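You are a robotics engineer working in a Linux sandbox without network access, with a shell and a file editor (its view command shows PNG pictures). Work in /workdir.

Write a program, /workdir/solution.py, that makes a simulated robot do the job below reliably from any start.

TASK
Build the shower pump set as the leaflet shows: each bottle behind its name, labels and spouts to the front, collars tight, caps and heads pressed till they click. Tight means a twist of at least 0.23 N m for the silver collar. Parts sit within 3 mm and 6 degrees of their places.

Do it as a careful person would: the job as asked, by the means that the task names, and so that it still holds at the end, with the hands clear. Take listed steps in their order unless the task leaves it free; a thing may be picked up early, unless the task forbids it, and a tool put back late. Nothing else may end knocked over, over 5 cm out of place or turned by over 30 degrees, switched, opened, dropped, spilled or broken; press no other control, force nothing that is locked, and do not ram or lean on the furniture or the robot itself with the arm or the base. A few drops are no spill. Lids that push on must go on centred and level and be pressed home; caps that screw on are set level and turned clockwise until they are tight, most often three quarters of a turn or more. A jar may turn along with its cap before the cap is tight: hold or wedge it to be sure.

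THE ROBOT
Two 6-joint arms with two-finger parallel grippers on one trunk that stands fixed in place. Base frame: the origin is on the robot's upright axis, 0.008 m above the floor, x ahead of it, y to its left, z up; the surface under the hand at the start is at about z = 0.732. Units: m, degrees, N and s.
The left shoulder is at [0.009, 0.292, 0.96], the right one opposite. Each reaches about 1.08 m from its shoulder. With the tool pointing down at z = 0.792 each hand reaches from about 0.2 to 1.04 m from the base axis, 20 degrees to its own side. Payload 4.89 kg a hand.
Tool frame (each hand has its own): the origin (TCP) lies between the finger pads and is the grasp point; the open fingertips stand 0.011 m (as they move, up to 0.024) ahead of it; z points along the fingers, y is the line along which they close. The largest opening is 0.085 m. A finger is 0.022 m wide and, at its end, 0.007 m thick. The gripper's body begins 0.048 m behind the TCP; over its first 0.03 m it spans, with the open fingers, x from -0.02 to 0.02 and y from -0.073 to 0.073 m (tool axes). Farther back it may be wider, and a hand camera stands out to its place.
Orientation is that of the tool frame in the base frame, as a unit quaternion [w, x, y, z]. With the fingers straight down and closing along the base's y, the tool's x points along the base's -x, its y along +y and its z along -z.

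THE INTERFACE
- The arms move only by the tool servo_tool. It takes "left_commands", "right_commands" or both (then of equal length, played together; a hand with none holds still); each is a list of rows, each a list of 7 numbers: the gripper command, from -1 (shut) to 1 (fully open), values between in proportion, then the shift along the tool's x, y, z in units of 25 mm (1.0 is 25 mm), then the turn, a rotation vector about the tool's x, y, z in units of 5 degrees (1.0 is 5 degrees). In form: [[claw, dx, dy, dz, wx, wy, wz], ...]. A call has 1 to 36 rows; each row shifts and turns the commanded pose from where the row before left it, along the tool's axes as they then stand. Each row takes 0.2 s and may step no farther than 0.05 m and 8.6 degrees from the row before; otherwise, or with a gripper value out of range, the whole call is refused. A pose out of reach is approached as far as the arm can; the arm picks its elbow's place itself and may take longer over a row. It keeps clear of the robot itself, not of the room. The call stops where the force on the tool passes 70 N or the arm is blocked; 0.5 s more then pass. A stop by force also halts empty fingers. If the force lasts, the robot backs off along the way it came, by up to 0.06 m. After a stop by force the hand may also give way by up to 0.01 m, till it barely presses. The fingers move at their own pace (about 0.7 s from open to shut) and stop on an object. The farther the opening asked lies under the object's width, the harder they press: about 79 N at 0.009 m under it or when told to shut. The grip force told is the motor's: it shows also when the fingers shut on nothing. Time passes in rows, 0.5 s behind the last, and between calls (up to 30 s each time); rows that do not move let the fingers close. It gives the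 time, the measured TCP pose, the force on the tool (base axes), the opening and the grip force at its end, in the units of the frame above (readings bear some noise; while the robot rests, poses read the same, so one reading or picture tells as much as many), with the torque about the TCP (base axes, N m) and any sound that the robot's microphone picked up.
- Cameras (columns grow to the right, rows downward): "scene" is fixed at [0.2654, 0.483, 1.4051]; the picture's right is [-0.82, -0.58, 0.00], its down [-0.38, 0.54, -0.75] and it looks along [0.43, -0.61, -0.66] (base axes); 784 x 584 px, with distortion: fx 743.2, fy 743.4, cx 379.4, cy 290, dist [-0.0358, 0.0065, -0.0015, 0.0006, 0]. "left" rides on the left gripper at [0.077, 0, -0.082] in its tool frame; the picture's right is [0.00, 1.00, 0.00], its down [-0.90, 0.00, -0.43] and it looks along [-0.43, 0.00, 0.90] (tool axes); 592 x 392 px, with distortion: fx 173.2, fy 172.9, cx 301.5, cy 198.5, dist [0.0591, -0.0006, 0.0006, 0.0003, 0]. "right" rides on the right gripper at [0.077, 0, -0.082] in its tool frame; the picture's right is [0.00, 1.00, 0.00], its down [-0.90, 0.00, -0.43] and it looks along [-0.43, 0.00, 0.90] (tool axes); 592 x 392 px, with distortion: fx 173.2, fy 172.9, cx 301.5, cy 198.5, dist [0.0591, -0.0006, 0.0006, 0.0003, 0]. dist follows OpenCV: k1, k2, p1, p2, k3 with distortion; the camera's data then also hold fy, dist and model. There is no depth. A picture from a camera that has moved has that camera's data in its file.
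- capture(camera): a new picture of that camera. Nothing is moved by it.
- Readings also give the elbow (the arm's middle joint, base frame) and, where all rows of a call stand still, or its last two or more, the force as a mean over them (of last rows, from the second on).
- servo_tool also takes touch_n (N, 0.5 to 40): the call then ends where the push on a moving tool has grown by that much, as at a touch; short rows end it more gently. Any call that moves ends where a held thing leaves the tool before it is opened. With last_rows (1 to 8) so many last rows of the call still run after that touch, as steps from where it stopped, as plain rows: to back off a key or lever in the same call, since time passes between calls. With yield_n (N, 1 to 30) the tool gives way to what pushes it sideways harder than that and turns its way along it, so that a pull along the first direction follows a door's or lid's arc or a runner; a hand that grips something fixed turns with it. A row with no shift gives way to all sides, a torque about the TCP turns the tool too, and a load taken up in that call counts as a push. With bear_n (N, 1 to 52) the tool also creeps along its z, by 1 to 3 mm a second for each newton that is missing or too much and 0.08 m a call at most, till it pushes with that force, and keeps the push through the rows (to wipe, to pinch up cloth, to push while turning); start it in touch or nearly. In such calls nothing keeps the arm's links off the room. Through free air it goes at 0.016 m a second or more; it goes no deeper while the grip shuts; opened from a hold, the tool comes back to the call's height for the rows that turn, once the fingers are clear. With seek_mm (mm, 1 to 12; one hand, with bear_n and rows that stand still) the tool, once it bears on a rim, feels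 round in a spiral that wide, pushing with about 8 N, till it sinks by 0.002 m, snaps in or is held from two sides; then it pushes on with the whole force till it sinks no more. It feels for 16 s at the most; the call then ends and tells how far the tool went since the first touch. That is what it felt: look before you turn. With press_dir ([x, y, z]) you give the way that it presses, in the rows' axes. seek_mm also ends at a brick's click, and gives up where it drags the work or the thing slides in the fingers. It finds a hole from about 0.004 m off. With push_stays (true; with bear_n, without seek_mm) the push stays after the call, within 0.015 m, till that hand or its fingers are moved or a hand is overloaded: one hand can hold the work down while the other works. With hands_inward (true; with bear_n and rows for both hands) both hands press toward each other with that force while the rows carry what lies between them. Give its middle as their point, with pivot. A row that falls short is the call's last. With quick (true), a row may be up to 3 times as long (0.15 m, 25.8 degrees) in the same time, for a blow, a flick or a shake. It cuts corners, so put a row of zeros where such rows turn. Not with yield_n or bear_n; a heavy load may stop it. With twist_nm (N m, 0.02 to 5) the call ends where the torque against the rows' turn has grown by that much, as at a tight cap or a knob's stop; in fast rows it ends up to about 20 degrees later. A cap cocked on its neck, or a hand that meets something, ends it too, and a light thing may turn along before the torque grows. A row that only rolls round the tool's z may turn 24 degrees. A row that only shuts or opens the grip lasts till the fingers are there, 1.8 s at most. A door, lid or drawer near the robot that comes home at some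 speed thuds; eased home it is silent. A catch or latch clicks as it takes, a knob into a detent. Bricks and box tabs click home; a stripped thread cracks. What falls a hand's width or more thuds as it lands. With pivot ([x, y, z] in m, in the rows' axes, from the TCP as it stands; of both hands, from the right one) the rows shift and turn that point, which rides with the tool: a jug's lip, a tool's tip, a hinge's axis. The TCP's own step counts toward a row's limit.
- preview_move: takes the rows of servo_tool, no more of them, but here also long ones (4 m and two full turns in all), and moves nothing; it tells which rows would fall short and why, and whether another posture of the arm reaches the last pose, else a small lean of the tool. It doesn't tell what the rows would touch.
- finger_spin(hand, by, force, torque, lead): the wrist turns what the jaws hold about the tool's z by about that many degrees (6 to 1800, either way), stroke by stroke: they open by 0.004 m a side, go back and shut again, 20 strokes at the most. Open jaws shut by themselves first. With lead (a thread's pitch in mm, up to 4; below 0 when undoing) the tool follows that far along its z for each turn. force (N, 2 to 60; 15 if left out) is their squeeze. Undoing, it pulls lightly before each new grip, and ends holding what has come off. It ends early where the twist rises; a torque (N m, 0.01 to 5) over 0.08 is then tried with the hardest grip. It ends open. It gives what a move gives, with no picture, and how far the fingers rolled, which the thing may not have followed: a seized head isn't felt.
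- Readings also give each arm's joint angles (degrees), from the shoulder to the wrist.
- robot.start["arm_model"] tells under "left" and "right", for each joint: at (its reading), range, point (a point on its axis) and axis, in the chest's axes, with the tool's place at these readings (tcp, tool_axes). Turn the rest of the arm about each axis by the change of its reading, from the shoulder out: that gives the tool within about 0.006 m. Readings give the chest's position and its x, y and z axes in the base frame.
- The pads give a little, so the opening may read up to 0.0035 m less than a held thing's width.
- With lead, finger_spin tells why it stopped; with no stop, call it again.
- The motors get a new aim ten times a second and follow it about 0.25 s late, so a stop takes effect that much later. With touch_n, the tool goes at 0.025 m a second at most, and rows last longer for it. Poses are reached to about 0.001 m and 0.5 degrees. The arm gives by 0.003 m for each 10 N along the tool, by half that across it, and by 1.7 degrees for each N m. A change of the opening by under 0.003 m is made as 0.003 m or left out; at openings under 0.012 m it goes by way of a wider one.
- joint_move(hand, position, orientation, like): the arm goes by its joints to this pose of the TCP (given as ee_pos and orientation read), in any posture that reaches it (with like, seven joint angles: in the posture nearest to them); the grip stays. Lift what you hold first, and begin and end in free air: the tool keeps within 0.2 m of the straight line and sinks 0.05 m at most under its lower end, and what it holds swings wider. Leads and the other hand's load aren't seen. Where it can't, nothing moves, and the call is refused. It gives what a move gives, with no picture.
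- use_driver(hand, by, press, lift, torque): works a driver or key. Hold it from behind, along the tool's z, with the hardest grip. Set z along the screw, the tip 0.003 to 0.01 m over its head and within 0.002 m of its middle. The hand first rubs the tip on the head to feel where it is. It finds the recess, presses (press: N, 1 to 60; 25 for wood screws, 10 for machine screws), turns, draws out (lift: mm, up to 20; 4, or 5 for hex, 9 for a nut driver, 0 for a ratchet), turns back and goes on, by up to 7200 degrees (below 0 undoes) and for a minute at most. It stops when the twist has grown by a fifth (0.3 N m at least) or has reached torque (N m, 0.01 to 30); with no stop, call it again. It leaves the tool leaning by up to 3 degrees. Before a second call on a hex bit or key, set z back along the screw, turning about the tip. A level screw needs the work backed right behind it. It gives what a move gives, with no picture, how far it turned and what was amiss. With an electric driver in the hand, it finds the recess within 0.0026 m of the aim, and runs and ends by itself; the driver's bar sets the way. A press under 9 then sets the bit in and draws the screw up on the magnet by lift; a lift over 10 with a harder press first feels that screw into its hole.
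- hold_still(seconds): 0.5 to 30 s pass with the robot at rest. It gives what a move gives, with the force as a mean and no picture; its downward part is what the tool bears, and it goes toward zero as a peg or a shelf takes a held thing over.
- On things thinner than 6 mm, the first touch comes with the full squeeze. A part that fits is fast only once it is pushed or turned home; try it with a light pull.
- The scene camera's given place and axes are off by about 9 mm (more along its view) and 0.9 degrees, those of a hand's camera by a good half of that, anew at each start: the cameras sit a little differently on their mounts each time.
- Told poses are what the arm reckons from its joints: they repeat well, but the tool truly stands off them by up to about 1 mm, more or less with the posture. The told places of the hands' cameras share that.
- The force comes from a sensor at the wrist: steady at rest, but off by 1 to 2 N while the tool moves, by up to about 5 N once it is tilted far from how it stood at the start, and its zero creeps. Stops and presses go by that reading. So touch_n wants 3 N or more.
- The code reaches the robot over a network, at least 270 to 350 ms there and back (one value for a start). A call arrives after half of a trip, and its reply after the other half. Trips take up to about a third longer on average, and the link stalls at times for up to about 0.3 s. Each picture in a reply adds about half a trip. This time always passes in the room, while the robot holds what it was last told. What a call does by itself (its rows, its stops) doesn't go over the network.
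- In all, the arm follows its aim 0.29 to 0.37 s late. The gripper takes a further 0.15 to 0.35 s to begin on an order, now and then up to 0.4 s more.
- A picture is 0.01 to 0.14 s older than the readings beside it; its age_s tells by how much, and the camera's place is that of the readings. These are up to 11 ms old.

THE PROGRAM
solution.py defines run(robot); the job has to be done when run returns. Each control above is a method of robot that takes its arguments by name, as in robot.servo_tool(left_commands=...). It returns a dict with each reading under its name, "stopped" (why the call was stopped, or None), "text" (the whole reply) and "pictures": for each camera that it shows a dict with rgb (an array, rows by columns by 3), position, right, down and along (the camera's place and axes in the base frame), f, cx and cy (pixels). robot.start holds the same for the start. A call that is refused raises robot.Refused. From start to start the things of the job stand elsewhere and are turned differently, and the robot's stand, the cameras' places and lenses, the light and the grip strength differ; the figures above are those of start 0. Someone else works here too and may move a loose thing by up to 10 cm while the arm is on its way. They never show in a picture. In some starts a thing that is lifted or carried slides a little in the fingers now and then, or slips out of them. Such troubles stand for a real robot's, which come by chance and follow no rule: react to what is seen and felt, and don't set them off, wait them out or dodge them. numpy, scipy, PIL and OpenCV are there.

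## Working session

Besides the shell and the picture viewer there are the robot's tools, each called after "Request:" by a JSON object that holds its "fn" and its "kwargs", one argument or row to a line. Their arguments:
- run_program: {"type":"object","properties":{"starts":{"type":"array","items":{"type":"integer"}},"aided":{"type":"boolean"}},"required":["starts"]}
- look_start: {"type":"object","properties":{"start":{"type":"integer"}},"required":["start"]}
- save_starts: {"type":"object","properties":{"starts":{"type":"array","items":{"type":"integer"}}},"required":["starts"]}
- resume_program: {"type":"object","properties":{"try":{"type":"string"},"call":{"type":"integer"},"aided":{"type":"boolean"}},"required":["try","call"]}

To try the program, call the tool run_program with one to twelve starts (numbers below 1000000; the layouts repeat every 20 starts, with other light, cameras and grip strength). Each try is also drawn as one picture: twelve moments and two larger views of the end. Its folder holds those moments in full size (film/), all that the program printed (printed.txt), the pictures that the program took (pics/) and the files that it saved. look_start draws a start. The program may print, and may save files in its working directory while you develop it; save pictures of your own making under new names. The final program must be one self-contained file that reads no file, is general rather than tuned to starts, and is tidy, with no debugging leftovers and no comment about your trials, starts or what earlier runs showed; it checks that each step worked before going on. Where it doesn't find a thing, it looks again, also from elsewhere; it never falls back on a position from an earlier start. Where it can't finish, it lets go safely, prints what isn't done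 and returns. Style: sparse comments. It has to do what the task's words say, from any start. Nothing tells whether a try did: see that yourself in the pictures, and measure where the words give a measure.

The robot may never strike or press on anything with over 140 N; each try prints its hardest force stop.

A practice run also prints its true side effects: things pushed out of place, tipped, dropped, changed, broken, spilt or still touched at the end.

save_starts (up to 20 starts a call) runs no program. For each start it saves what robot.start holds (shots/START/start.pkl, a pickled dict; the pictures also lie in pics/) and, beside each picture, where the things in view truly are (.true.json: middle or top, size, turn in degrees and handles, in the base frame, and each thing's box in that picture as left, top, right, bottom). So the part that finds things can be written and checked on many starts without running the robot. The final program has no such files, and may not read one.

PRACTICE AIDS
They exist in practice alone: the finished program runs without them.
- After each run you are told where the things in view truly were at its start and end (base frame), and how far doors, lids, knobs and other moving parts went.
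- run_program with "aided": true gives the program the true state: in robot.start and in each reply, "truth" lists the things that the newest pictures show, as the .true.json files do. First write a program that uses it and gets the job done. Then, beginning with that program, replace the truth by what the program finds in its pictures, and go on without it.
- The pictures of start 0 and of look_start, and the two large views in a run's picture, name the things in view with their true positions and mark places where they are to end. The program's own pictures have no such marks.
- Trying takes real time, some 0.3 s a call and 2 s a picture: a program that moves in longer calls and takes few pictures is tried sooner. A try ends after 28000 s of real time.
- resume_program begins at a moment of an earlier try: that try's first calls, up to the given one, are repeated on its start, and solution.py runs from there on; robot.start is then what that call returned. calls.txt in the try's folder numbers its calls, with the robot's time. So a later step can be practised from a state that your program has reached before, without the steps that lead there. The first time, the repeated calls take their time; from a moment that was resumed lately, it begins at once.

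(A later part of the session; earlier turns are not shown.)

```bash
cd /workdir && ls && ls runs 2>/dev/null | tail -15; cat dev/lg.sh; wc -l src/*.py
```

```text
build.py
dev
pics
runs
shots
solution.py
src
start0
tr.py
027_start133
027_start134
027_start135
028_start136
028_start137
028_start138
028_start139
028_start140
028_start141
028_start142
028_start143
028_start144
028_start145
028_start146
028_start147
#!/bin/bash
# lg.sh RUN FROM TO : log lines between two call numbers
awk -v a=$2 -v b=$3 '{ if (match($0,/[#@][0-9]+/)) n=substr($0,RSTART+1,RLENGTH-1)+0; if (n>=a && n<=b && NF) print }' /workdir/runs/$1/log.txt | grep -v "${4:-sightings}" | sed 's/stopped in row \([0-9]*\) ([a-z]* hand): the /STOP\1 /; s/force on the tool changed.*/touch/; s/touch_n=5 //; s/^ *//' | cut -c1-150
  239 src/a_shapes.py
  412 src/b_vision.py
  151 src/c_arm.py
  216 src/d_plan.py
  721 src/e_job.py
 1739 total
```

```bash
cd /workdir && head -c 29000 src/e_job.py
```

```text
# The job

# Where parts go, in the leaflet's order and in mm from the stand: their heights when set on and when home,
# how far above the first they meet their seat, and the turns that they may have.
Seat = collections.namedtuple('Seat', 'xs y rest home entry yaws', defaults=(range(0, 360, 30),))
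SEATS = {
    'tray': Seat((0,), RECESS_Y, 14, 14, 4, (0, 180)),
    'grate': Seat((0,), RECESS_Y, 18, 18, 12.5, (0, 180)),
    'bottle': Seat(SLOT_X, ROW_Y, 14, 14, 22),
    'plate': Seat((0,), ROW_Y, 114, 114, 24, (0, 180)),
    'cap': Seat(POST_X, ROW_Y, 125.5, 124, 9),
    'pump': Seat(SLOT_X, ROW_Y, 137.5, 137.5, 28),
    'collar': Seat(SLOT_X, ROW_Y, 137, 127.8, 29),
    'head': Seat(SLOT_X, ROW_Y, 173, 166.5, 3, (0,)),
}
LARGE_THINGS = dict(stand=1, plate=1, grate=1, tray=1)
OTHER_THINGS = dict(rack=1, bottle=3, head=3, collar=3, cap=2)
LOOKOUTS = ((0.52, -0.03, 0), (0.52, 0.14, 80), (0.76, 0.14, 80), (0.78, -0.02, 0), (0.76, -0.2, -80), (0.52, -0.2, -80))
TABLE_AREA = (0.25, 1.1, -0.7, 0.55)
NUDGES = (0, 1, 1, 1, 0, 1.7, 1.7, 1.7, 0, 2.4, 2.4, 2.4)
FAINT, SEEN, SURE, MISS = 0.27, 0.35, 0.47, 0.06
ASKEW = 3.5
TIGHT_NM = 0.36
SNAPS = ('cap', 'head')


def level(pose, z):
    return Pose([*pose.p[:2], z], turn(pose.yaw))


class Job:
    def __init__(self, robot):
        self.robot, self.readings = robot, dict(robot.start, sounds=[])
        self.arms = [Arm(robot, name, self.readings) for name in SIDES]
        self.steps = [(kind, slot) for kind, seat in SEATS.items() for slot in range(len(seat.xs))]
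        self.things, self.built, self.homes, self.failed = [], [], {}, []
        self.table = self.scale = self.edge = self.stand = self.first_sight = self.chosen = None
        self.thread, self.has_room = 1000, False

    # Finding things

    def tour(self, back=0.0):
        """Pictures of the whole table from both hands."""
        views = []
        for arm in self.arms:
            arm.opening = WIDE
            if self.edge:
                self.park(arm)
        for x, y, yaw in LOOKOUTS:
            rows = [arm.rows(arm.leg(arm.pose, upright([x - back, y + 0.22 * arm.side, 1.02], yaw))) for arm in self.arms]
            count = max(map(len, rows))
            left, right = (own + [arm.row()] * (count - len(own)) for arm, own in zip(self.arms, rows))
            for k in range(0, count, 36):
                self.readings.update(self.robot.servo_tool(left_commands=left[k:k + 36], right_commands=right[k:k + 36]))
                if self.readings['stopped']:
                    raise Trouble(self.readings['stopped'])
            views += [arm.look() for arm in self.arms]
        return views

    def survey(self, back):
        views = self.tour(back)
        by_hand = [[view for view in views if view.mount is arm.mount] for arm in self.arms]
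        for own in by_hand:
            own[0].mount[:] = 0
            fit_mount(own, spread(3, 3, 3, 0.4, 0.4, 0.4))
        overhead = Overhead(views, TABLE_AREA)
        self.table = max(np.arange(0.72, 0.78, 0.004), key=lambda z: (abs(overhead.edges(z)) ** 4).sum()) - 0.009
        self.scale = max(np.arange(0.88, 1.13, 0.02), key=lambda scale: sum(
            overhead.search(Thing(kind, Pose(self.table * UP), scale), 1)[0][0] for kind in ('plate', 'tray')))
        leaflet = Thing('leaflet', *straight_edge(views, (0.78, 1.12, -0.65, 0.55), self.table, np.arange(1, 1.21, 0.05)))
        for wanted in (LARGE_THINGS, LARGE_THINGS | OTHER_THINGS):
            self.things = [leaflet]
            for kind, count in wanted.items():
                self.discover(kind, count, overhead)
            self.table, self.stand = calibrate(self.things[1:], views, self.table), self.things[1]
            self.scale, self.built = self.stand.scale, [self.stand]
            overhead.levels.clear()
        for own in by_hand:
            fit_mount(own, spread(1, 1, 1))
        for hole in self.rack_holes():
            pump = Thing('pump', hole, self.scale)
            pump.pose = fit([pump], views, self.things, spread(2, 2))[1]
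            self.things.append(pump)
        self.edge = straight_edge(views, (0.2, 0.55, -0.55, 0.55), self.table, [1.6])[0]
        for thing in self.things:
            thing.colour = colour_of(thing, views, self.things)
        for view in views:
            note_patches(self.things, view)
        self.first_sight = views, [copy.copy(thing) for thing in self.things]

    def discover(self, kind, count, overhead):
        for shown, pose in sightings([Thing(kind, Pose(self.table * UP), self.scale)], overhead, self.things, 2 * count + 4):
            thing = Thing(kind, pose, self.scale)
            if shown > SEEN and not any(thing.overlaps(other) for other in self.things):
                self.things.append(thing)
                if len(self.loose(kind)) == count:
                    return
        raise Trouble(f'a {kind} was not found')

    def rack_holes(self):
        return [self.loose('rack')[0].pose @ Pose(np.array([x, 0, RACK_TOP]) * MM * self.scale) for x in RACK_X]

    def loose(self, kind):
        return [thing for thing in self.things if thing.kind == kind and thing not in self.built]

    def group(self, thing):
        """A thing and what rides on it."""
        if thing is not self.stand:
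            return [thing]
        loose = self.besides(self.built + [held for arm in self.arms for held in arm.load[:1]])
        return self.built + [part for part in loose if self.on_stand(part, part.pose) and propped(part, self.table) and not part.lost]

    def besides(self, group):
        return [thing for thing in self.things if thing not in group]

    def track(self, thing, views):
        """Brings a thing's pose up to date, searching round it if need be; returns whether it was seen."""
        group = self.group(thing)
        shown, pose = fit(group, views, self.things, spread(2, 2, yaw=2 * thing.shows_turn), Pose(thing.pose.p))
        if shown < 0.6:
            low, high = thing.corners.min(0) - 0.16, thing.corners.max(0) + 0.16
            overhead = Overhead(views, (low[0], high[0], low[1], high[1]))
            nearby = fit(group, views, self.things, spread(8, 8, yaw=5 * thing.shows_turn), Pose(thing.pose.p))
            elsewhere, new = ranked([nearby] + sightings(group, overhead, self.besides(group), 4)[:1])[0]
            if elsewhere > max(shown + (0.07 if thing is self.stand else 0.15), SEEN + 0.07):
                shown, pose = elsewhere, new
                forget_label(thing)
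        if shown > FAINT:
            place(group, pose)
        return shown > FAINT

    def look(self, arm):
        """A picture from the hand; things that are plainly no longer in their places are sought in it."""
        view = arm.look()
        for thing in self.besides(self.built + arm.load):
            near = np.linalg.norm(thing.pose.p - view.camera.p) < 0.38
            if near and thing.kind != 'leaflet' and not thing.lost and not propped(thing, self.table):
                found = match(thing, view, self.things)
                if len(found.points) > 0.7 * len(thing.edges(view.camera.p)[0]) and found.hits.sum() < 0.12 * found.weight.sum():
                    self.track(thing, [view])
        note_patches(self.things, view)
        return view

    def look_round(self, spot, height):
        """Three pictures of a spot from different sides."""
        arm = min(self.arms, key=lambda arm: np.linalg.norm(arm.base - spot) - len(arm.load))
        if not arm.load:
            arm.opening = 0.06
        clutter, views = Clutter(self.besides(arm.load), self.table), []
        points = np.vstack([*hand_points(arm.opening), arm.pose.to_local(cloud(arm.load))])
        for yaw in (-80, 0, 80):
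            for back in np.arange(0, 0.4, 0.03):
                tool = upright([*(spot + back * unit(arm.base - spot))[:2], self.table + height], yaw)
                tool = tool.raised(clutter.rise(tool.to_world(points)))
                if arm.strain(tool, 0.02) < np.inf:
                    self.travel(arm, tool)
                    views.append(self.look(arm))
                    break
        return views

    def scenery(self, thing, pose):
        """How much of a find beside the stand the first pictures showed already, where nothing stood then."""
        if self.on_stand(thing, pose):
            return 0
        return max(fit([Thing(thing.kind, pose, self.scale)], *self.first_sight, spread(1, 1, 1))[0] - 0.15, 0)

    def perches(self, thing):
        """The holes and the seat that a part may have dropped into."""
        seats = [self.stand.pose @ self.seat(kind, slot) for kind, slot in self.steps[:1] if kind == thing.kind]
        if thing.kind == 'head':
            seats = [seat @ Pose(R=turn(yaw)) @ way for seat in seats for yaw in range(0, 360, 12) for way in (Pose(), HUNG_ON_STEM)]
        if thing.kind == 'pump':
            seats += self.rack_holes()
        taken = [other.pose.p for other in self.besides([thing]) if other.kind == thing.kind]
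        return [seat for seat in seats if all(np.linalg.norm(seat.p - p) > 0.01 for p in taken)]

    def finds(self, thing, views, centre=None, reach=None):
        """Likely poses of a lost thing round a spot, or else all over the table, best first."""
        group, area, perches, ledges = self.group(thing), TABLE_AREA, self.perches(thing), [0]
        if reach:
            area = (centre[0] - reach, centre[0] + reach, centre[1] - reach, centre[1] + reach)
            perches = [pose for pose in perches if np.linalg.norm((pose.p - centre)[:2]) < reach]
            ledges = [0] if thing is self.stand else LEDGES
        found = views and landings(group, views, self.besides(group), self.table + np.multiply(ledges, MM * self.scale), area, perches)
        return ranked((shown - self.scenery(thing, pose) - MISS * sum(np.linalg.norm(pose.p - p) < 0.015 for p in thing.misses), pose)
                      for shown, pose in found)

    def locate(self, thing):
        """Seeks a lost thing round where it last was, then all over the table, and checks each find from close by."""
        group, spot, thing.lost = self.group(thing), thing.middle, True
        size, checked = np.ptp(thing.shape.corners, axis=0).max(), []
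        best = FAINT - MISS * len(thing.misses), None
        guess = thing.resting(spot, turn(thing.pose.yaw), self.table)
        for reach in (0.25, None):
            place(group, guess)
            views = self.look_round(spot, 0.24) if reach else self.tour()
            if thing is not self.stand:
                self.track(self.stand, views)
            for shown, pose in self.finds(thing, views, spot, reach):
                place(group, pose)
                if shown > FAINT and best[0] < SURE and all(np.linalg.norm(thing.middle - middle) > 0.02 for middle in checked):
                    checked.append(thing.middle)
                    close = views[:3] * bool(reach) + self.look_round(thing.middle, min(0.1 + size, 0.18))
                    best = ranked([best] + self.finds(thing, close, thing.middle, 0.03 + size))[0]
                    log(f'  LOCATE {thing.kind} {shown:.2f} at {(pose.p*1e3).round()} best {best[0]:.2f}', best[1] and f'tilt {best[1].tilt:.0f} at {(best[1].p*1e3).round()}', f'views {[v.n for v in close]}')
            if best[0] >= SURE:
                break
        place(group, best[1] or guess)
        if not best[1]:
            raise Trouble(f'the {thing.kind} was not found')
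        thing.lost, thing.fallen, thing.grip = False, thing.pose.tilt > 60, 0
        forget_label(thing)

    def find(self, arm, thing):
        """Brings a thing's pose up to date; returns the hand's last picture."""
        view = self.look(arm)
        if self.track(thing, [view]):
            return view
        self.locate(thing)
        return self.look(arm)

    # Handling things

    def park(self, arm):
        rest = upright(REST * (1, arm.side, 1), 0)
        if np.linalg.norm(arm.pose.p - rest.p) > 0.05:
            arm.servo(arm.rows(route(arm, rest, Clutter(self.besides(arm.load), self.table), rest.p[2], 1)))

    def travel(self, arm, end):
        for other in self.arms:
            if other is not arm:
                self.park(other)
        cruise, pace = self.table + 0.17, 1
        if arm.load:
            cruise = min(arm.pose.p[2] - arm.load[0].corners[:, 2].min() + self.table + 0.035, end.p[2] + 0.015)
            pace = 0.5 if self.stand in arm.load else 0.7
        if np.linalg.norm((end.p - arm.pose.p)[:2]) < 0.02:
            cruise = end.p[2]
        arm.servo(arm.rows(route(arm, end, Clutter(self.besides(arm.load), self.table), cruise, pace)))

    def efforts(self, things):
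        """A function for what it costs an arm to hold one of these things, by a grasp, at a pose."""
        everything = Clutter(self.things, self.table)
        around = {thing: Clutter(self.besides(self.group(thing)), self.table) for thing in things}
        fingers, body = hand_points(gape(things[0]))
        outline = things[0].pose.to_local(cloud(self.group(things[0])))

        @functools.cache
        def access(thing, pose, grasp):
            tool = pose @ grasp
            cost = (everything if pose is thing.pose else around[thing]).crowding(tool.to_world(body) - 2 * MM * UP)
            if self.on_stand(thing, pose) and pose.tilt < 30:
                facing = tool.R[:, 1] @ self.stand.pose.R[:, 0]
                cost += 2 * (1 - abs(facing)) + 0.5 * (1 + facing)
            else:
                cost += around[thing].crowding(tool.to_world(fingers))
            return cost, tool, around[thing].rise(np.r_[tool.to_world(np.r_[fingers, body]), pose.to_world(outline)])

        def effort(arm, thing, grasp, pose):
            if arm.strain(pose @ grasp, 0) == np.inf:
                return np.inf
            cost, tool, rise = access(thing, pose, grasp)
            return cost + arm.strain(tool, rise) + around[thing].crowding(arm.bulk(tool) - 10 * MM * UP)

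        return effort

    def plan(self, things, goals):
        """The best arm, thing, grasp and goal, given the (cost, pose) goals for each thing and grasp."""
        effort, options = self.efforts(things), []
        for thing, arm in itertools.product(things, self.arms):
            for lean, grasp in fallen_grasps(thing) if thing.fallen else grasps(thing):
                first = lean + effort(arm, thing, grasp, thing.pose)
                for cost, goal in goals(thing, grasp) if first < np.inf else ():
                    options.append((first + cost + np.linalg.norm(goal.p - thing.pose.p), (arm, thing, grasp, goal)))

        def doubt(arm, _, grasp, goal):
            return 3 * sum(arm is other and np.linalg.norm((goal @ grasp).R - (end @ hold).R) < 0.8 for other, _, hold, end in self.failed)

        self.chosen = cheapest(options, lambda option: effort(*option) + doubt(*option))
        return self.chosen

    def on_stand(self, thing, pose):
        return thing is not self.stand and (abs(self.stand.to_local(pose.p)[:2]) < (0.125, 0.066)).all()

    def hover(self, arm, thing, pose, grasp):
        """The tool's pose where it and the thing are just clear above a place."""
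        group, tool = self.group(thing), pose @ grasp
        points = np.r_[tool.to_world(np.vstack(hand_points(gape(thing)))), pose.to_world(thing.pose.to_local(cloud(group)))]
        return tool.raised(min(Clutter(self.besides(group), self.table).rise(points), arm.posture(tool)[0]))

    def pick(self, arm, thing, grasp):
        """Grips a thing; returns False if it is no longer where the grasp was planned."""
        tool = thing.pose @ grasp
        arm.opening = gape(thing) - 4 * MM * self.on_stand(thing, thing.pose)
        clear = Clutter(self.things, self.table).rise(tool.to_world(np.vstack(hand_points(arm.opening))))
        self.travel(arm, tool.raised(min(max(clear, self.table + 0.17 - tool.p[2]), arm.posture(tool)[0])))
        self.find(arm, thing)
        tool = thing.pose @ grasp
        if np.linalg.norm((tool.p - arm.pose.p)[:2]) > 0.01 or np.linalg.norm(tool.R - arm.pose.R) > 0.16:
            return False
        arm.go(tool.raised(min(clear, arm.pose.p[2] - tool.p[2])))
        if arm.feel(tool, 5 * MM) and arm.pose.p[2] > tool.p[2] + 4 * MM:
            arm.go(tool.raised(min(clear, arm.posture(tool)[0])))
            thing.lost = True
            thing.misses.append(thing.pose.p)
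            raise Trouble(f'the hand met something on its way to the {thing.kind}')
        self.track(thing, [arm.look()])
        if np.linalg.norm((thing.pose @ grasp).p - tool.p) > 0.004:
            return False
        arm.grip(width(thing) - grip_on(thing).squeeze * MM)
        if arm.read('finger_force') < 4:
            arm.grip(arm.opening - 3 * MM)
        if arm.read('finger_force') < 4 or not -5 * MM < arm.read('finger_gap') - width(thing) < 2 * MM:
            arm.grip(gape(thing))
            thing.lost = True
            thing.misses.append(thing.pose.p)
            raise Trouble(f'the {thing.kind} was not gripped')
        arm.load = self.group(thing)
        if not self.on_stand(thing, thing.pose):
            self.homes[thing] = thing.pose
        twist = wrap(tool_yaw(arm.pose) - tool_yaw(thing.pose @ grasp)) * squared(thing)
        across = arm.pose.R[:, 1]
        place(arm.load, Pose(thing.pose.p + across * (across @ (arm.pose.p - (thing.pose @ grasp).p)), turn(twist) @ thing.pose.R))
        return True

    def release(self, arm):
        thing = arm.load[0]
        arm.load = []
        arm.grip(gape(thing) - (4 if thing.kind == 'tray' else 2) * MM)
        self.withdraw(arm)

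    def withdraw(self, arm):
        clear = Clutter(self.things, self.table).rise(arm.pose.to_world(np.vstack(hand_points(arm.opening))))
        arm.go(arm.pose.raised(max(min(clear, arm.posture(arm.pose)[0]), 0)), 0.5)

    def held_at(self, arm, view):
        """The tool's pose in the frame of what it holds, as the picture shows it."""
        pads = Pose(arm.pose.to_world((fingertip(arm.read('finger_gap')) - 8 * MM) * UP), turn(tool_yaw(arm.pose)))
        thing = arm.load[0]
        spin, tip = thing.shows_turn and not squared(thing), thing.fallen or np.ptp(thing.shape.corners[:, 0]) < 0.1
        firm = fit(arm.load, [view], self.things, spread(0.7, 0.3, 0.3, 0.3 * tip, 0.7 * tip, spin), pads)
        sunk = fit(arm.load, [view], self.things, spread(0.5, 0.3, 3, 0.3 * tip, 0.6 * tip, spin), pads)
        swung = fit(arm.load, [view], self.things, spread(4, 0.3, 4, 0.3, 6, 4 * spin), pads)
        best = sunk if sunk[1].p[2] < thing.pose.p[2] - 1.7 * MM and sunk[0] > firm[0] else firm
        place(arm.load, swung[1] if swung[0] > max(best[0] + 0.15, 0.45) else best[1])
        return thing.pose.inverse() @ arm.pose

    def set_down(self, arm, goal):
        thing = arm.load[0]
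        self.travel(arm, self.hover(arm, thing, goal, thing.pose.inverse() @ arm.pose))
        tool = goal @ self.held_at(arm, self.look(arm))
        if thing.kind != 'pump' and any(Thing(thing.kind, goal, self.scale).overlaps(other) for other in self.besides(arm.load)):
            raise Trouble(f'the place for the {thing.kind} is taken')
        arm.go(tool.raised(arm.pose.p[2] - tool.p[2] - 5 * MM))
        if arm.feel(tool.raised(8 * MM), 5 * MM):
            raise Trouble(f'the {thing.kind} met something on its way down')
        arm.feel(tool.raised(-4 * MM), 2 * MM)
        place(arm.load, goal)
        self.release(arm)

    def portable(self, thing):
        if thing is self.stand:
            return len(self.loose('bottle')) == 3
        return thing.kind in GRIPS and thing.kind != 'pump' and thing not in self.built and not thing.fallen

    def relocate(self, thing):
        """Brings a thing to a roomy spot that both arms reach."""
        for _ in range(4):
            spots = free_spots(thing, self.besides(self.group(thing)), self.edge, self.arms)
            if not spots or spots[0][1] is thing.pose:
                return
            choice = self.plan([thing], lambda *_: [spot for spot in spots if spot[1] is not thing.pose])
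            if not choice and thing.kind in ('cap', 'collar', 'head'):
                thing.fallen = True
                return
            if not choice:
                raise Trouble(f'the {thing.kind} cannot be reached')
            arm, _, grasp, goal = choice
            if self.pick(arm, thing, grasp):
                self.set_down(arm, goal)
                self.find(arm, thing)
                return

    def right(self, thing, seats):
        """Gives a fallen part a quarter turn towards standing, or else lays it where the hand has room for that."""
        thing.grip = 0
        spots = free_spots(thing, self.besides([thing]), self.edge, self.arms)[:20]
        effort, fingers = self.efforts([thing]), hand_points(width(thing))[0]

        def places(R):
            for (cost, spot), yaw in itertools.product(spots, range(0, 360, 45)):
                yield cost, thing.resting(spot.p, turn(yaw) @ R, self.table)

        def turned(_, grasp):
            R = rolled(thing, grasp)
            if R is None or thing.kind == 'pump':
                return seats * (thing.kind == 'pump')
            dip = max(2 * MM - (thing.resting(UP, R, 0) @ grasp).to_world(fingers)[:, 2].min(), 0)
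            return [(cost, pose.raised(dip)) for cost, pose in places(R)]

        choice = self.plan([thing], turned)
        if not choice:
            holds = [(arm, grasp) for arm in self.arms for _, grasp in fallen_grasps(thing)
                     if any(effort(arm, thing, grasp, pose) < np.inf for _, pose in turned(thing, grasp))]
            handy = [(cost + min([effort(arm, thing, grasp, pose) for arm, grasp in holds], default=np.inf), pose)
                     for cost, pose in places(thing.pose.R)]
            for thing.grip in range(len(FALLEN_GRIPS[thing.kind])):
                choice = self.plan([thing], lambda *_: handy)
                if choice:
                    break
        if not choice:
            thing.grip = 0
            self.make_room(thing)
        elif self.pick(*choice[:3]):
            self.set_down(choice[0], choice[3])
            self.locate(thing)

    def make_room(self, thing):
        def distance(other):
            return np.linalg.norm((cloud([other]) - thing.middle)[:, :2], axis=1).min()

        nearest = min(filter(self.portable, self.besides([thing])), key=distance, default=None)
        if not nearest or distance(nearest) > 0.12:
            raise Trouble(f'the {thing.kind} cannot be reached')
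        self.relocate(nearest)

    # Fitting parts

    def seat(self, kind, slot, yaw=0):
        seat = SEATS[kind]
        return Pose(np.array([seat.xs[slot], seat.y, seat.rest]) * MM * self.scale, turn(yaw))

    def sight(self, view, kind, seat):
        """Where a part has to go, going by the stand and by the part that it sits on."""
        place(self.built, level(self.stand.pose, self.table))
        shown, pose = fit(self.built, [view], self.things, spread(2, 2, 1, 0.2, 0.2, 1), self.stand.pose @ seat)
        if shown < FAINT:
            raise Trouble('the stand is not where it was')
        place(self.built, pose)
        goal = pose @ seat
        kinds = dict(pump=['bottle'], collar=['pump'], head=['pump', 'collar']).get(kind, [])
        below = [part for part in self.built if part.kind in kinds and np.linalg.norm((part.pose.p - goal.p)[:2]) < 0.01]
        if below:
            support = fit(below, [view], self.things, spread(0.7, 0.7, 0, 0.2, 0.2, 0.3), goal)[1]
            goal.p = support.to_world(support.to_local(goal.p) * UP)
        return goal

    def insert(self, arm, part, seat):
        entry = SEATS[part.kind].entry * MM * self.scale
        for _ in range(3):
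            self.travel(arm, self.hover(arm, part, self.stand.pose @ seat, part.pose.inverse() @ arm.pose))
            view = self.find(arm, self.stand)
            grasp = self.held_at(arm, view)
            if np.linalg.norm(((self.stand.pose @ seat @ grasp).p - arm.pose.p)[:2]) < 0.012:
                break
        tool = self.sight(view, part.kind, seat) @ grasp
        ready, touches = entry + 11 * MM, []
        arm.go(tool.raised(max(arm.pose.p[2] - tool.p[2] - 8 * MM, ready)))
        if arm.pose.p[2] > tool.p[2] + ready + 4 * MM and arm.feel(tool.raised(ready), 5 * MM):
            raise Trouble(f'the {part.kind} met something above its seat')
        for attempt, nudge in enumerate(NUDGES):
            slack = dict(head=8 * MM, tray=(1.4 + 0.25 * attempt) * MM).get(part.kind, min(entry / 2, 8 * MM))
            view = self.look(arm)
            grasp = self.held_at(arm, view)
            goal = self.sight(view, part.kind, seat).shifted(turn(137 * attempt)[0] * nudge * MM)
            tool = goal.raised(self.table + seat.p[2] - goal.p[2]) @ grasp
            if arm.span(arm.pose, Pose([*tool.p[:2], arm.pose.p[2]], tool.R)) > 0.1:
                arm.go(tool.raised(ready))
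            arm.align(tool, grasp.inverse().p)
            arm.feel(arm.pose.raised(tool.p[2] - arm.pose.p[2] - 4 * MM))
            if 2 * MM < arm.pose.p[2] - tool.p[2] < entry - 3 * MM:
                arm.feel(arm.pose.raised(tool.p[2] - arm.pose.p[2] - 6 * MM), force=12)
            touches.append(arm.pose.p[2])
            above, sank = touches[-1] - tool.p[2], max(touches) - touches[-1] > 0.8 * entry
            if above < slack or sank and above < 8 * MM:
                # Fingers that slide down a part can't make it click; it is then pressed from above.
                if part.kind not in SNAPS or self.push(arm, part) or arm.pose.p[2] < tool.p[2] - 5 * MM:
                    return
            arm.go(tool.raised(ready))
        raise Trouble(f'the {part.kind} does not go into its seat')

    def tighten(self, arm, collar):
        """Screws a collar down in strokes, slowly near the end, until the wrist feels the twist."""
        arm.load, turned, sunk, snug, twist = [], 0, 0.0, False, 0.0
        square = upright(collar.to_world(GRIPS['collar'].z * MM * UP), tool_yaw(arm.pose)).raised(fingertip(width(collar)))
        if np.linalg.norm((square.p - arm.pose.p) * (1, 1, 0.5)) > 1.5 * MM or arm.pose.tilt < 178:
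            arm.grip(gape(collar))
            arm.go(square)
        idle, top = arm.read('ft_torque')[2], arm.pose.p[2]
        arm.grip(width(collar) - 10 * MM)
        while twist < TIGHT_NM and turned < 2200:
            room, before = arm.posture(arm.pose)[2] + 160, arm.pose.p[2]
            if room < 20 - 18 * snug:
                arm.servo([arm.row(-4 * MM * UP)])
                arm.grip(gape(collar) - 3 * MM)
                arm.servo([arm.row((before - top + sunk) * UP)] + [arm.row(degrees=(room - 320) / 16 * UP)] * 16)
                arm.grip(width(collar) - 10 * MM)
                continue
            if snug:
                arm.servo([arm.row(degrees=0.7 * UP)] * 2, bear_n=10)
            else:
                free = self.thread - 150 - turned
                step, span = (10, min(room - 10, free)) if free > 10 else (3, min(room - 10, 108))
                snug = arm.servo([arm.row(degrees=step * UP)] * int(span / step), bear_n=10, twist_nm=0.2)
            turned += room - 160 - arm.posture(arm.pose)[2] + snug * 20
            sunk += before - arm.pose.p[2]
            twist = arm.read('ft_torque')[2] - idle
            snug = snug or twist > 0.15
        arm.servo([arm.row(-4 * MM * UP)])
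        log(f'  TIGHT {twist:.2f} turned {turned:.0f} sunk {sunk*1e3:.1f}')
        tight = twist >= TIGHT_NM and sunk > (SEATS['collar'].rest - SEATS['collar'].home - 3.5) * MM * self.scale
        if not tight:
            self.readings.update(self.robot.finger_spin(hand=arm.name, by=-min(turned + 90, 1500), force=40, lead=-3, torque=1))
        arm.grip(gape(collar) - 3 * MM)
        self.withdraw(arm)
        if not tight:
            raise Trouble('the collar did not screw down')
        self.thread = turned

    @property
    def clicked(self):
        return 'snap' in str(self.readings['sounds'])

    def push(self, arm, part):
        """Bears down harder and harder until the part clicks or the hand has gone too far; returns whether it clicked."""
        seat, down = SEATS[part.kind], -UP @ arm.pose.R
        idle, top, force = arm.read('contact_force')[2], arm.pose.p[2], 0
        for _ in range(10):
            sunk = (top - arm.pose.p[2]) / MM
            on_rim = part.kind == 'head' and arm.load and force > 17 and sunk < 1
            if self.clicked or on_rim or force > 56 or sunk > seat.rest - seat.home + 4:
                break
            arm.servo([arm.row(down * GIVE * min(59 - force, 14) / 3)] * 3)
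            force = arm.read('contact_force')[2] - idle
        arm.servo([arm.row(-down * GIVE * force / 2)] * 2)
        log(f'  PUSH {part.kind} {force:.0f} {self.clicked}')
        return self.clicked

    def press(self, arm, part):
        top = [*part.pose.p[:2], part.corners[:, 2].max() + fingertip(0)]
        options =
```

```bash
cd /workdir && tail -c +28900 src/e_job.py
```

```text
m, part):
        top = [*part.pose.p[:2], part.corners[:, 2].max() + fingertip(0)]
        options = [(5 * (other is not arm) + abs(yaw) / 90, (other, upright(top, tool_yaw(arm.pose) + yaw)))
                   for other in self.arms for yaw in (0, 90, -90)]
        arm, tool = cheapest(options, lambda option: option[0].strain(option[1], 0.03)) or options[0][1]
        arm.grip(0)
        self.travel(arm, tool.raised(HEADWAY))
        arm.align(tool, fingertip(0) * UP)
        arm.feel(arm.pose.raised(tool.p[2] - arm.pose.p[2] - 8 * MM))
        self.push(arm, part)
        arm.go(arm.pose.raised(0.03))
        if not self.clicked:
            raise Trouble(f'the {part.kind} did not click')
        return arm

    def inspect(self, arm, part, seat):
        """Checks that a part sits in its seat; returns how far it is turned there."""
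        view, swivels = self.look(arm), part.kind == 'head'
        goal, slack = self.sight(view, part.kind, seat), spread(1.5, 1.5, 0.5, 0.3, 0.3, 2 * part.shows_turn)
        guesses = [level(part.pose, goal.p[2])] + [goal @ Pose(R=turn(yaw)) for yaw in range(-40, 41, 4)] * swivels
        shown, part.pose = ranked(fit([Thing(part.kind, guess, self.scale)], [view], self.besides([part]), slack) for guess in guesses)[0]
        off = goal.inverse() @ part.pose
        astray = np.linalg.norm(off.p) > dict(tray=2, head=6).get(part.kind, 3) * MM
        gone, askew = shown < SEEN - 0.12, part.shows_turn and not swivels and abs(off.yaw) > ASKEW + 1
        if (gone or astray or askew) and not self.clicked:
            part.lost = gone or swivels
            raise Trouble(f'the {part.kind} does not sit right')
        part.pose = goal @ (Pose(R=turn(off.yaw)) if part.kind in SNAPS else level(off, 0))
        return off.yaw

    def straighten(self, head):
        """Turns a head that has clicked until its spout points to the front."""
        goal = Pose(head.pose.p, self.stand.pose.R)
        if abs(wrap(head.pose.yaw - goal.yaw)) < ASKEW:
            return
        choice = self.plan([head], lambda *_: [(0, goal)])
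        if choice and self.pick(*choice[:3]):
            arm, tool = choice[0], Pose(head.pose.p, goal.R) @ head.pose.inverse() @ choice[0].pose
            try:
                arm.servo(arm.rows(arm.leg(arm.pose, tool, 0.2)), twist_nm=0.3)
            finally:
                self.release(arm)
            if abs(self.inspect(arm, head, self.stand.pose.inverse() @ goal)) < ASKEW:
                return
        raise Trouble('a spout does not point to the front')

    def read_label(self, bottle):
        """The turn that brings the label to the front; sides not yet seen are looked at while it may be on them."""
        for yaw in QUARTERS:
            if not bottle.patches[yaw] and not bottle.patches[label_turn(bottle)]:
                self.look_round(bottle.to_world(-0.14 * Y @ turn(yaw)), 0.2)
        return label_turn(bottle)

    def parts_for(self, kind, slot):
        if kind != 'bottle':
            return [part for part in self.loose(kind) if self.on_stand(part, part.pose)] or self.loose(kind)
        bottles = sorted((thing for thing in self.things if thing.kind == kind), key=lambda bottle: -warmth(bottle.colour))
        names = [self.stand.patches[name] for name in range(3)]
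        ranks = [np.median(name) for name in names] if all(names) else [1, 0, -1]
        return [bottles[sum(other > ranks[slot] for other in ranks)]]

    def prepare(self, kind, slot):
        """Moves and rights things until an arm can bring a part to this seat; returns that plan."""
        if self.portable(self.stand) and (kind == 'bottle' and not self.has_room or propped(self.stand, self.table)):
            self.relocate(self.stand)
            self.has_room = True
        for attempt in range(6):
            parts = self.parts_for(kind, slot)
            ready = [part for part in parts if not part.fallen] or parts * (kind == 'pump')
            yaws = [self.read_label(ready[0])] if ready and kind == 'bottle' else SEATS[kind].yaws
            seats = [(0, self.stand.pose @ self.seat(kind, slot, yaw)) for yaw in yaws]
            choice = ready and self.plan(ready, lambda _, grasp: seats if kind != 'collar' or grasp.tilt > 179 else ())
            if choice:
                return choice
            movable = list(filter(self.portable, (self.stand, parts[0])))
            if parts[0].fallen:
                self.right(parts[0], seats)
            elif movable:
                self.relocate(movable[attempt % len(movable)])
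        raise Trouble(f'no arm can bring the {kind} to its place')

    def fasten(self, arm, part, seat, home):
        if part.kind != 'collar' or np.linalg.norm((part.pose.p - self.stand.pose.to_world(seat.p)) * (1, 1, 0.5)) > 4 * MM:
            self.insert(arm, part, seat)
        if part.kind == 'collar':
            self.tighten(arm, part)
            part.pose = self.sight(self.look(arm), part.kind, home)
            return
        self.release(arm)
        part.fallen = False
        self.inspect(arm, part, home if self.clicked else seat)
        if part.kind == 'bottle' and self.read_label(part) != round(seat.yaw) % 360:
            raise Trouble('the label is not at the front')
        if part.kind in SNAPS and not self.clicked:
            self.inspect(self.press(arm, part), part, home)

    def install(self, kind, slot):
        arm, part, grasp, goal = self.prepare(kind, slot)
        seat = self.stand.pose.inverse() @ goal
        home = seat.raised((SEATS[kind].home - SEATS[kind].rest) * MM * self.scale)
        if not self.pick(arm, part, grasp):
            raise Mishap(f'the {kind} has moved')
        self.readings['sounds'].clear()
        try:
            self.fasten(arm, part, seat, home)
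        except Trouble:
            if kind not in SNAPS or not self.clicked:
                raise
            # What has clicked is fast, and lifting it for another attempt would lift the stand.
            arm = min(self.arms, key=lambda arm: np.linalg.norm(arm.pose.p - part.pose.p))
            arm.load, part.lost, part.fallen, part.pose = [part], False, False, self.stand.pose @ home
            with contextlib.suppress(Trouble):
                self.release(arm)
                self.inspect(arm, part, home)
        self.built.append(part)

    def put_back(self, arm):
        """Sets what the hand holds where it came from, or on a free spot if that has failed before."""
        for thing in arm.load[:1]:
            goal = self.homes.pop(thing, None) if self.portable(thing) else self.homes.get(thing)
            if not goal:
                effort, grasp = self.efforts([thing]), thing.pose.inverse() @ arm.pose
                spots = free_spots(thing, self.besides(arm.load), self.edge, self.arms)
                if thing.fallen:
                    spots = [(cost, thing.resting(spot.p, thing.pose.R, self.table)) for cost, spot in spots]
                goal = cheapest(spots, lambda spot: effort(arm, thing, grasp, spot))
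            if not goal:
                raise Trouble(f'there is no place for the {thing.kind}')
            self.set_down(arm, goal)

    def let_go(self, arm):
        if arm.load:
            arm.feel(arm.pose.raised(self.table - arm.pose.p[2]))
            self.release(arm)

    def recover(self):
        """Empties the hands and finds what is lost; parts that fell with the stand are fitted anew."""
        for arm in self.arms:
            self.put_back(arm)
        for thing in [thing for thing in self.things if thing.lost]:
            self.locate(thing)
            while thing is self.stand and self.portable(thing) and len(self.built) > 1:
                self.steps.insert(0, (self.built.pop().kind, 0))

    def persist(self, action):
        """Puts things in order and tries again until the action works or the same trouble has come too often."""
        troubles, self.failed = [], []
        while True:
            try:
                self.recover()
                return action(len(troubles))
            except Trouble as trouble:
                troubles.append(str(trouble))
                if troubles.count(str(trouble)) == trouble.patience:
                    raise
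                if self.chosen and not isinstance(trouble, Mishap):
                    self.failed.append(self.chosen)
                print(f'Trying again: {trouble}.')

    def work(self):
        if not self.built:
            self.persist(lambda attempt: self.survey(0.03 * (attempt % 4)))
        while self.steps:
            self.persist(lambda _: self.install(*self.steps[0]))
            self.steps.pop(0)
        for head in self.built[-3:]:
            self.persist(lambda _: self.straighten(head))


def run(robot):
    job = Job(robot)
    try:
        job.work()
    except (Trouble, robot.Refused) as trouble:
        print(f'Stopped: {trouble}. Not fitted:', ', '.join(f'{kind} {slot + 1}' for kind, slot in job.steps))
    for arm, step in itertools.product(job.arms, (job.put_back, job.let_go)):
        with contextlib.suppress(Trouble, robot.Refused):
            step(arm)
    for arm in job.arms:
        with contextlib.suppress(Trouble, robot.Refused):
            job.park(arm)
```

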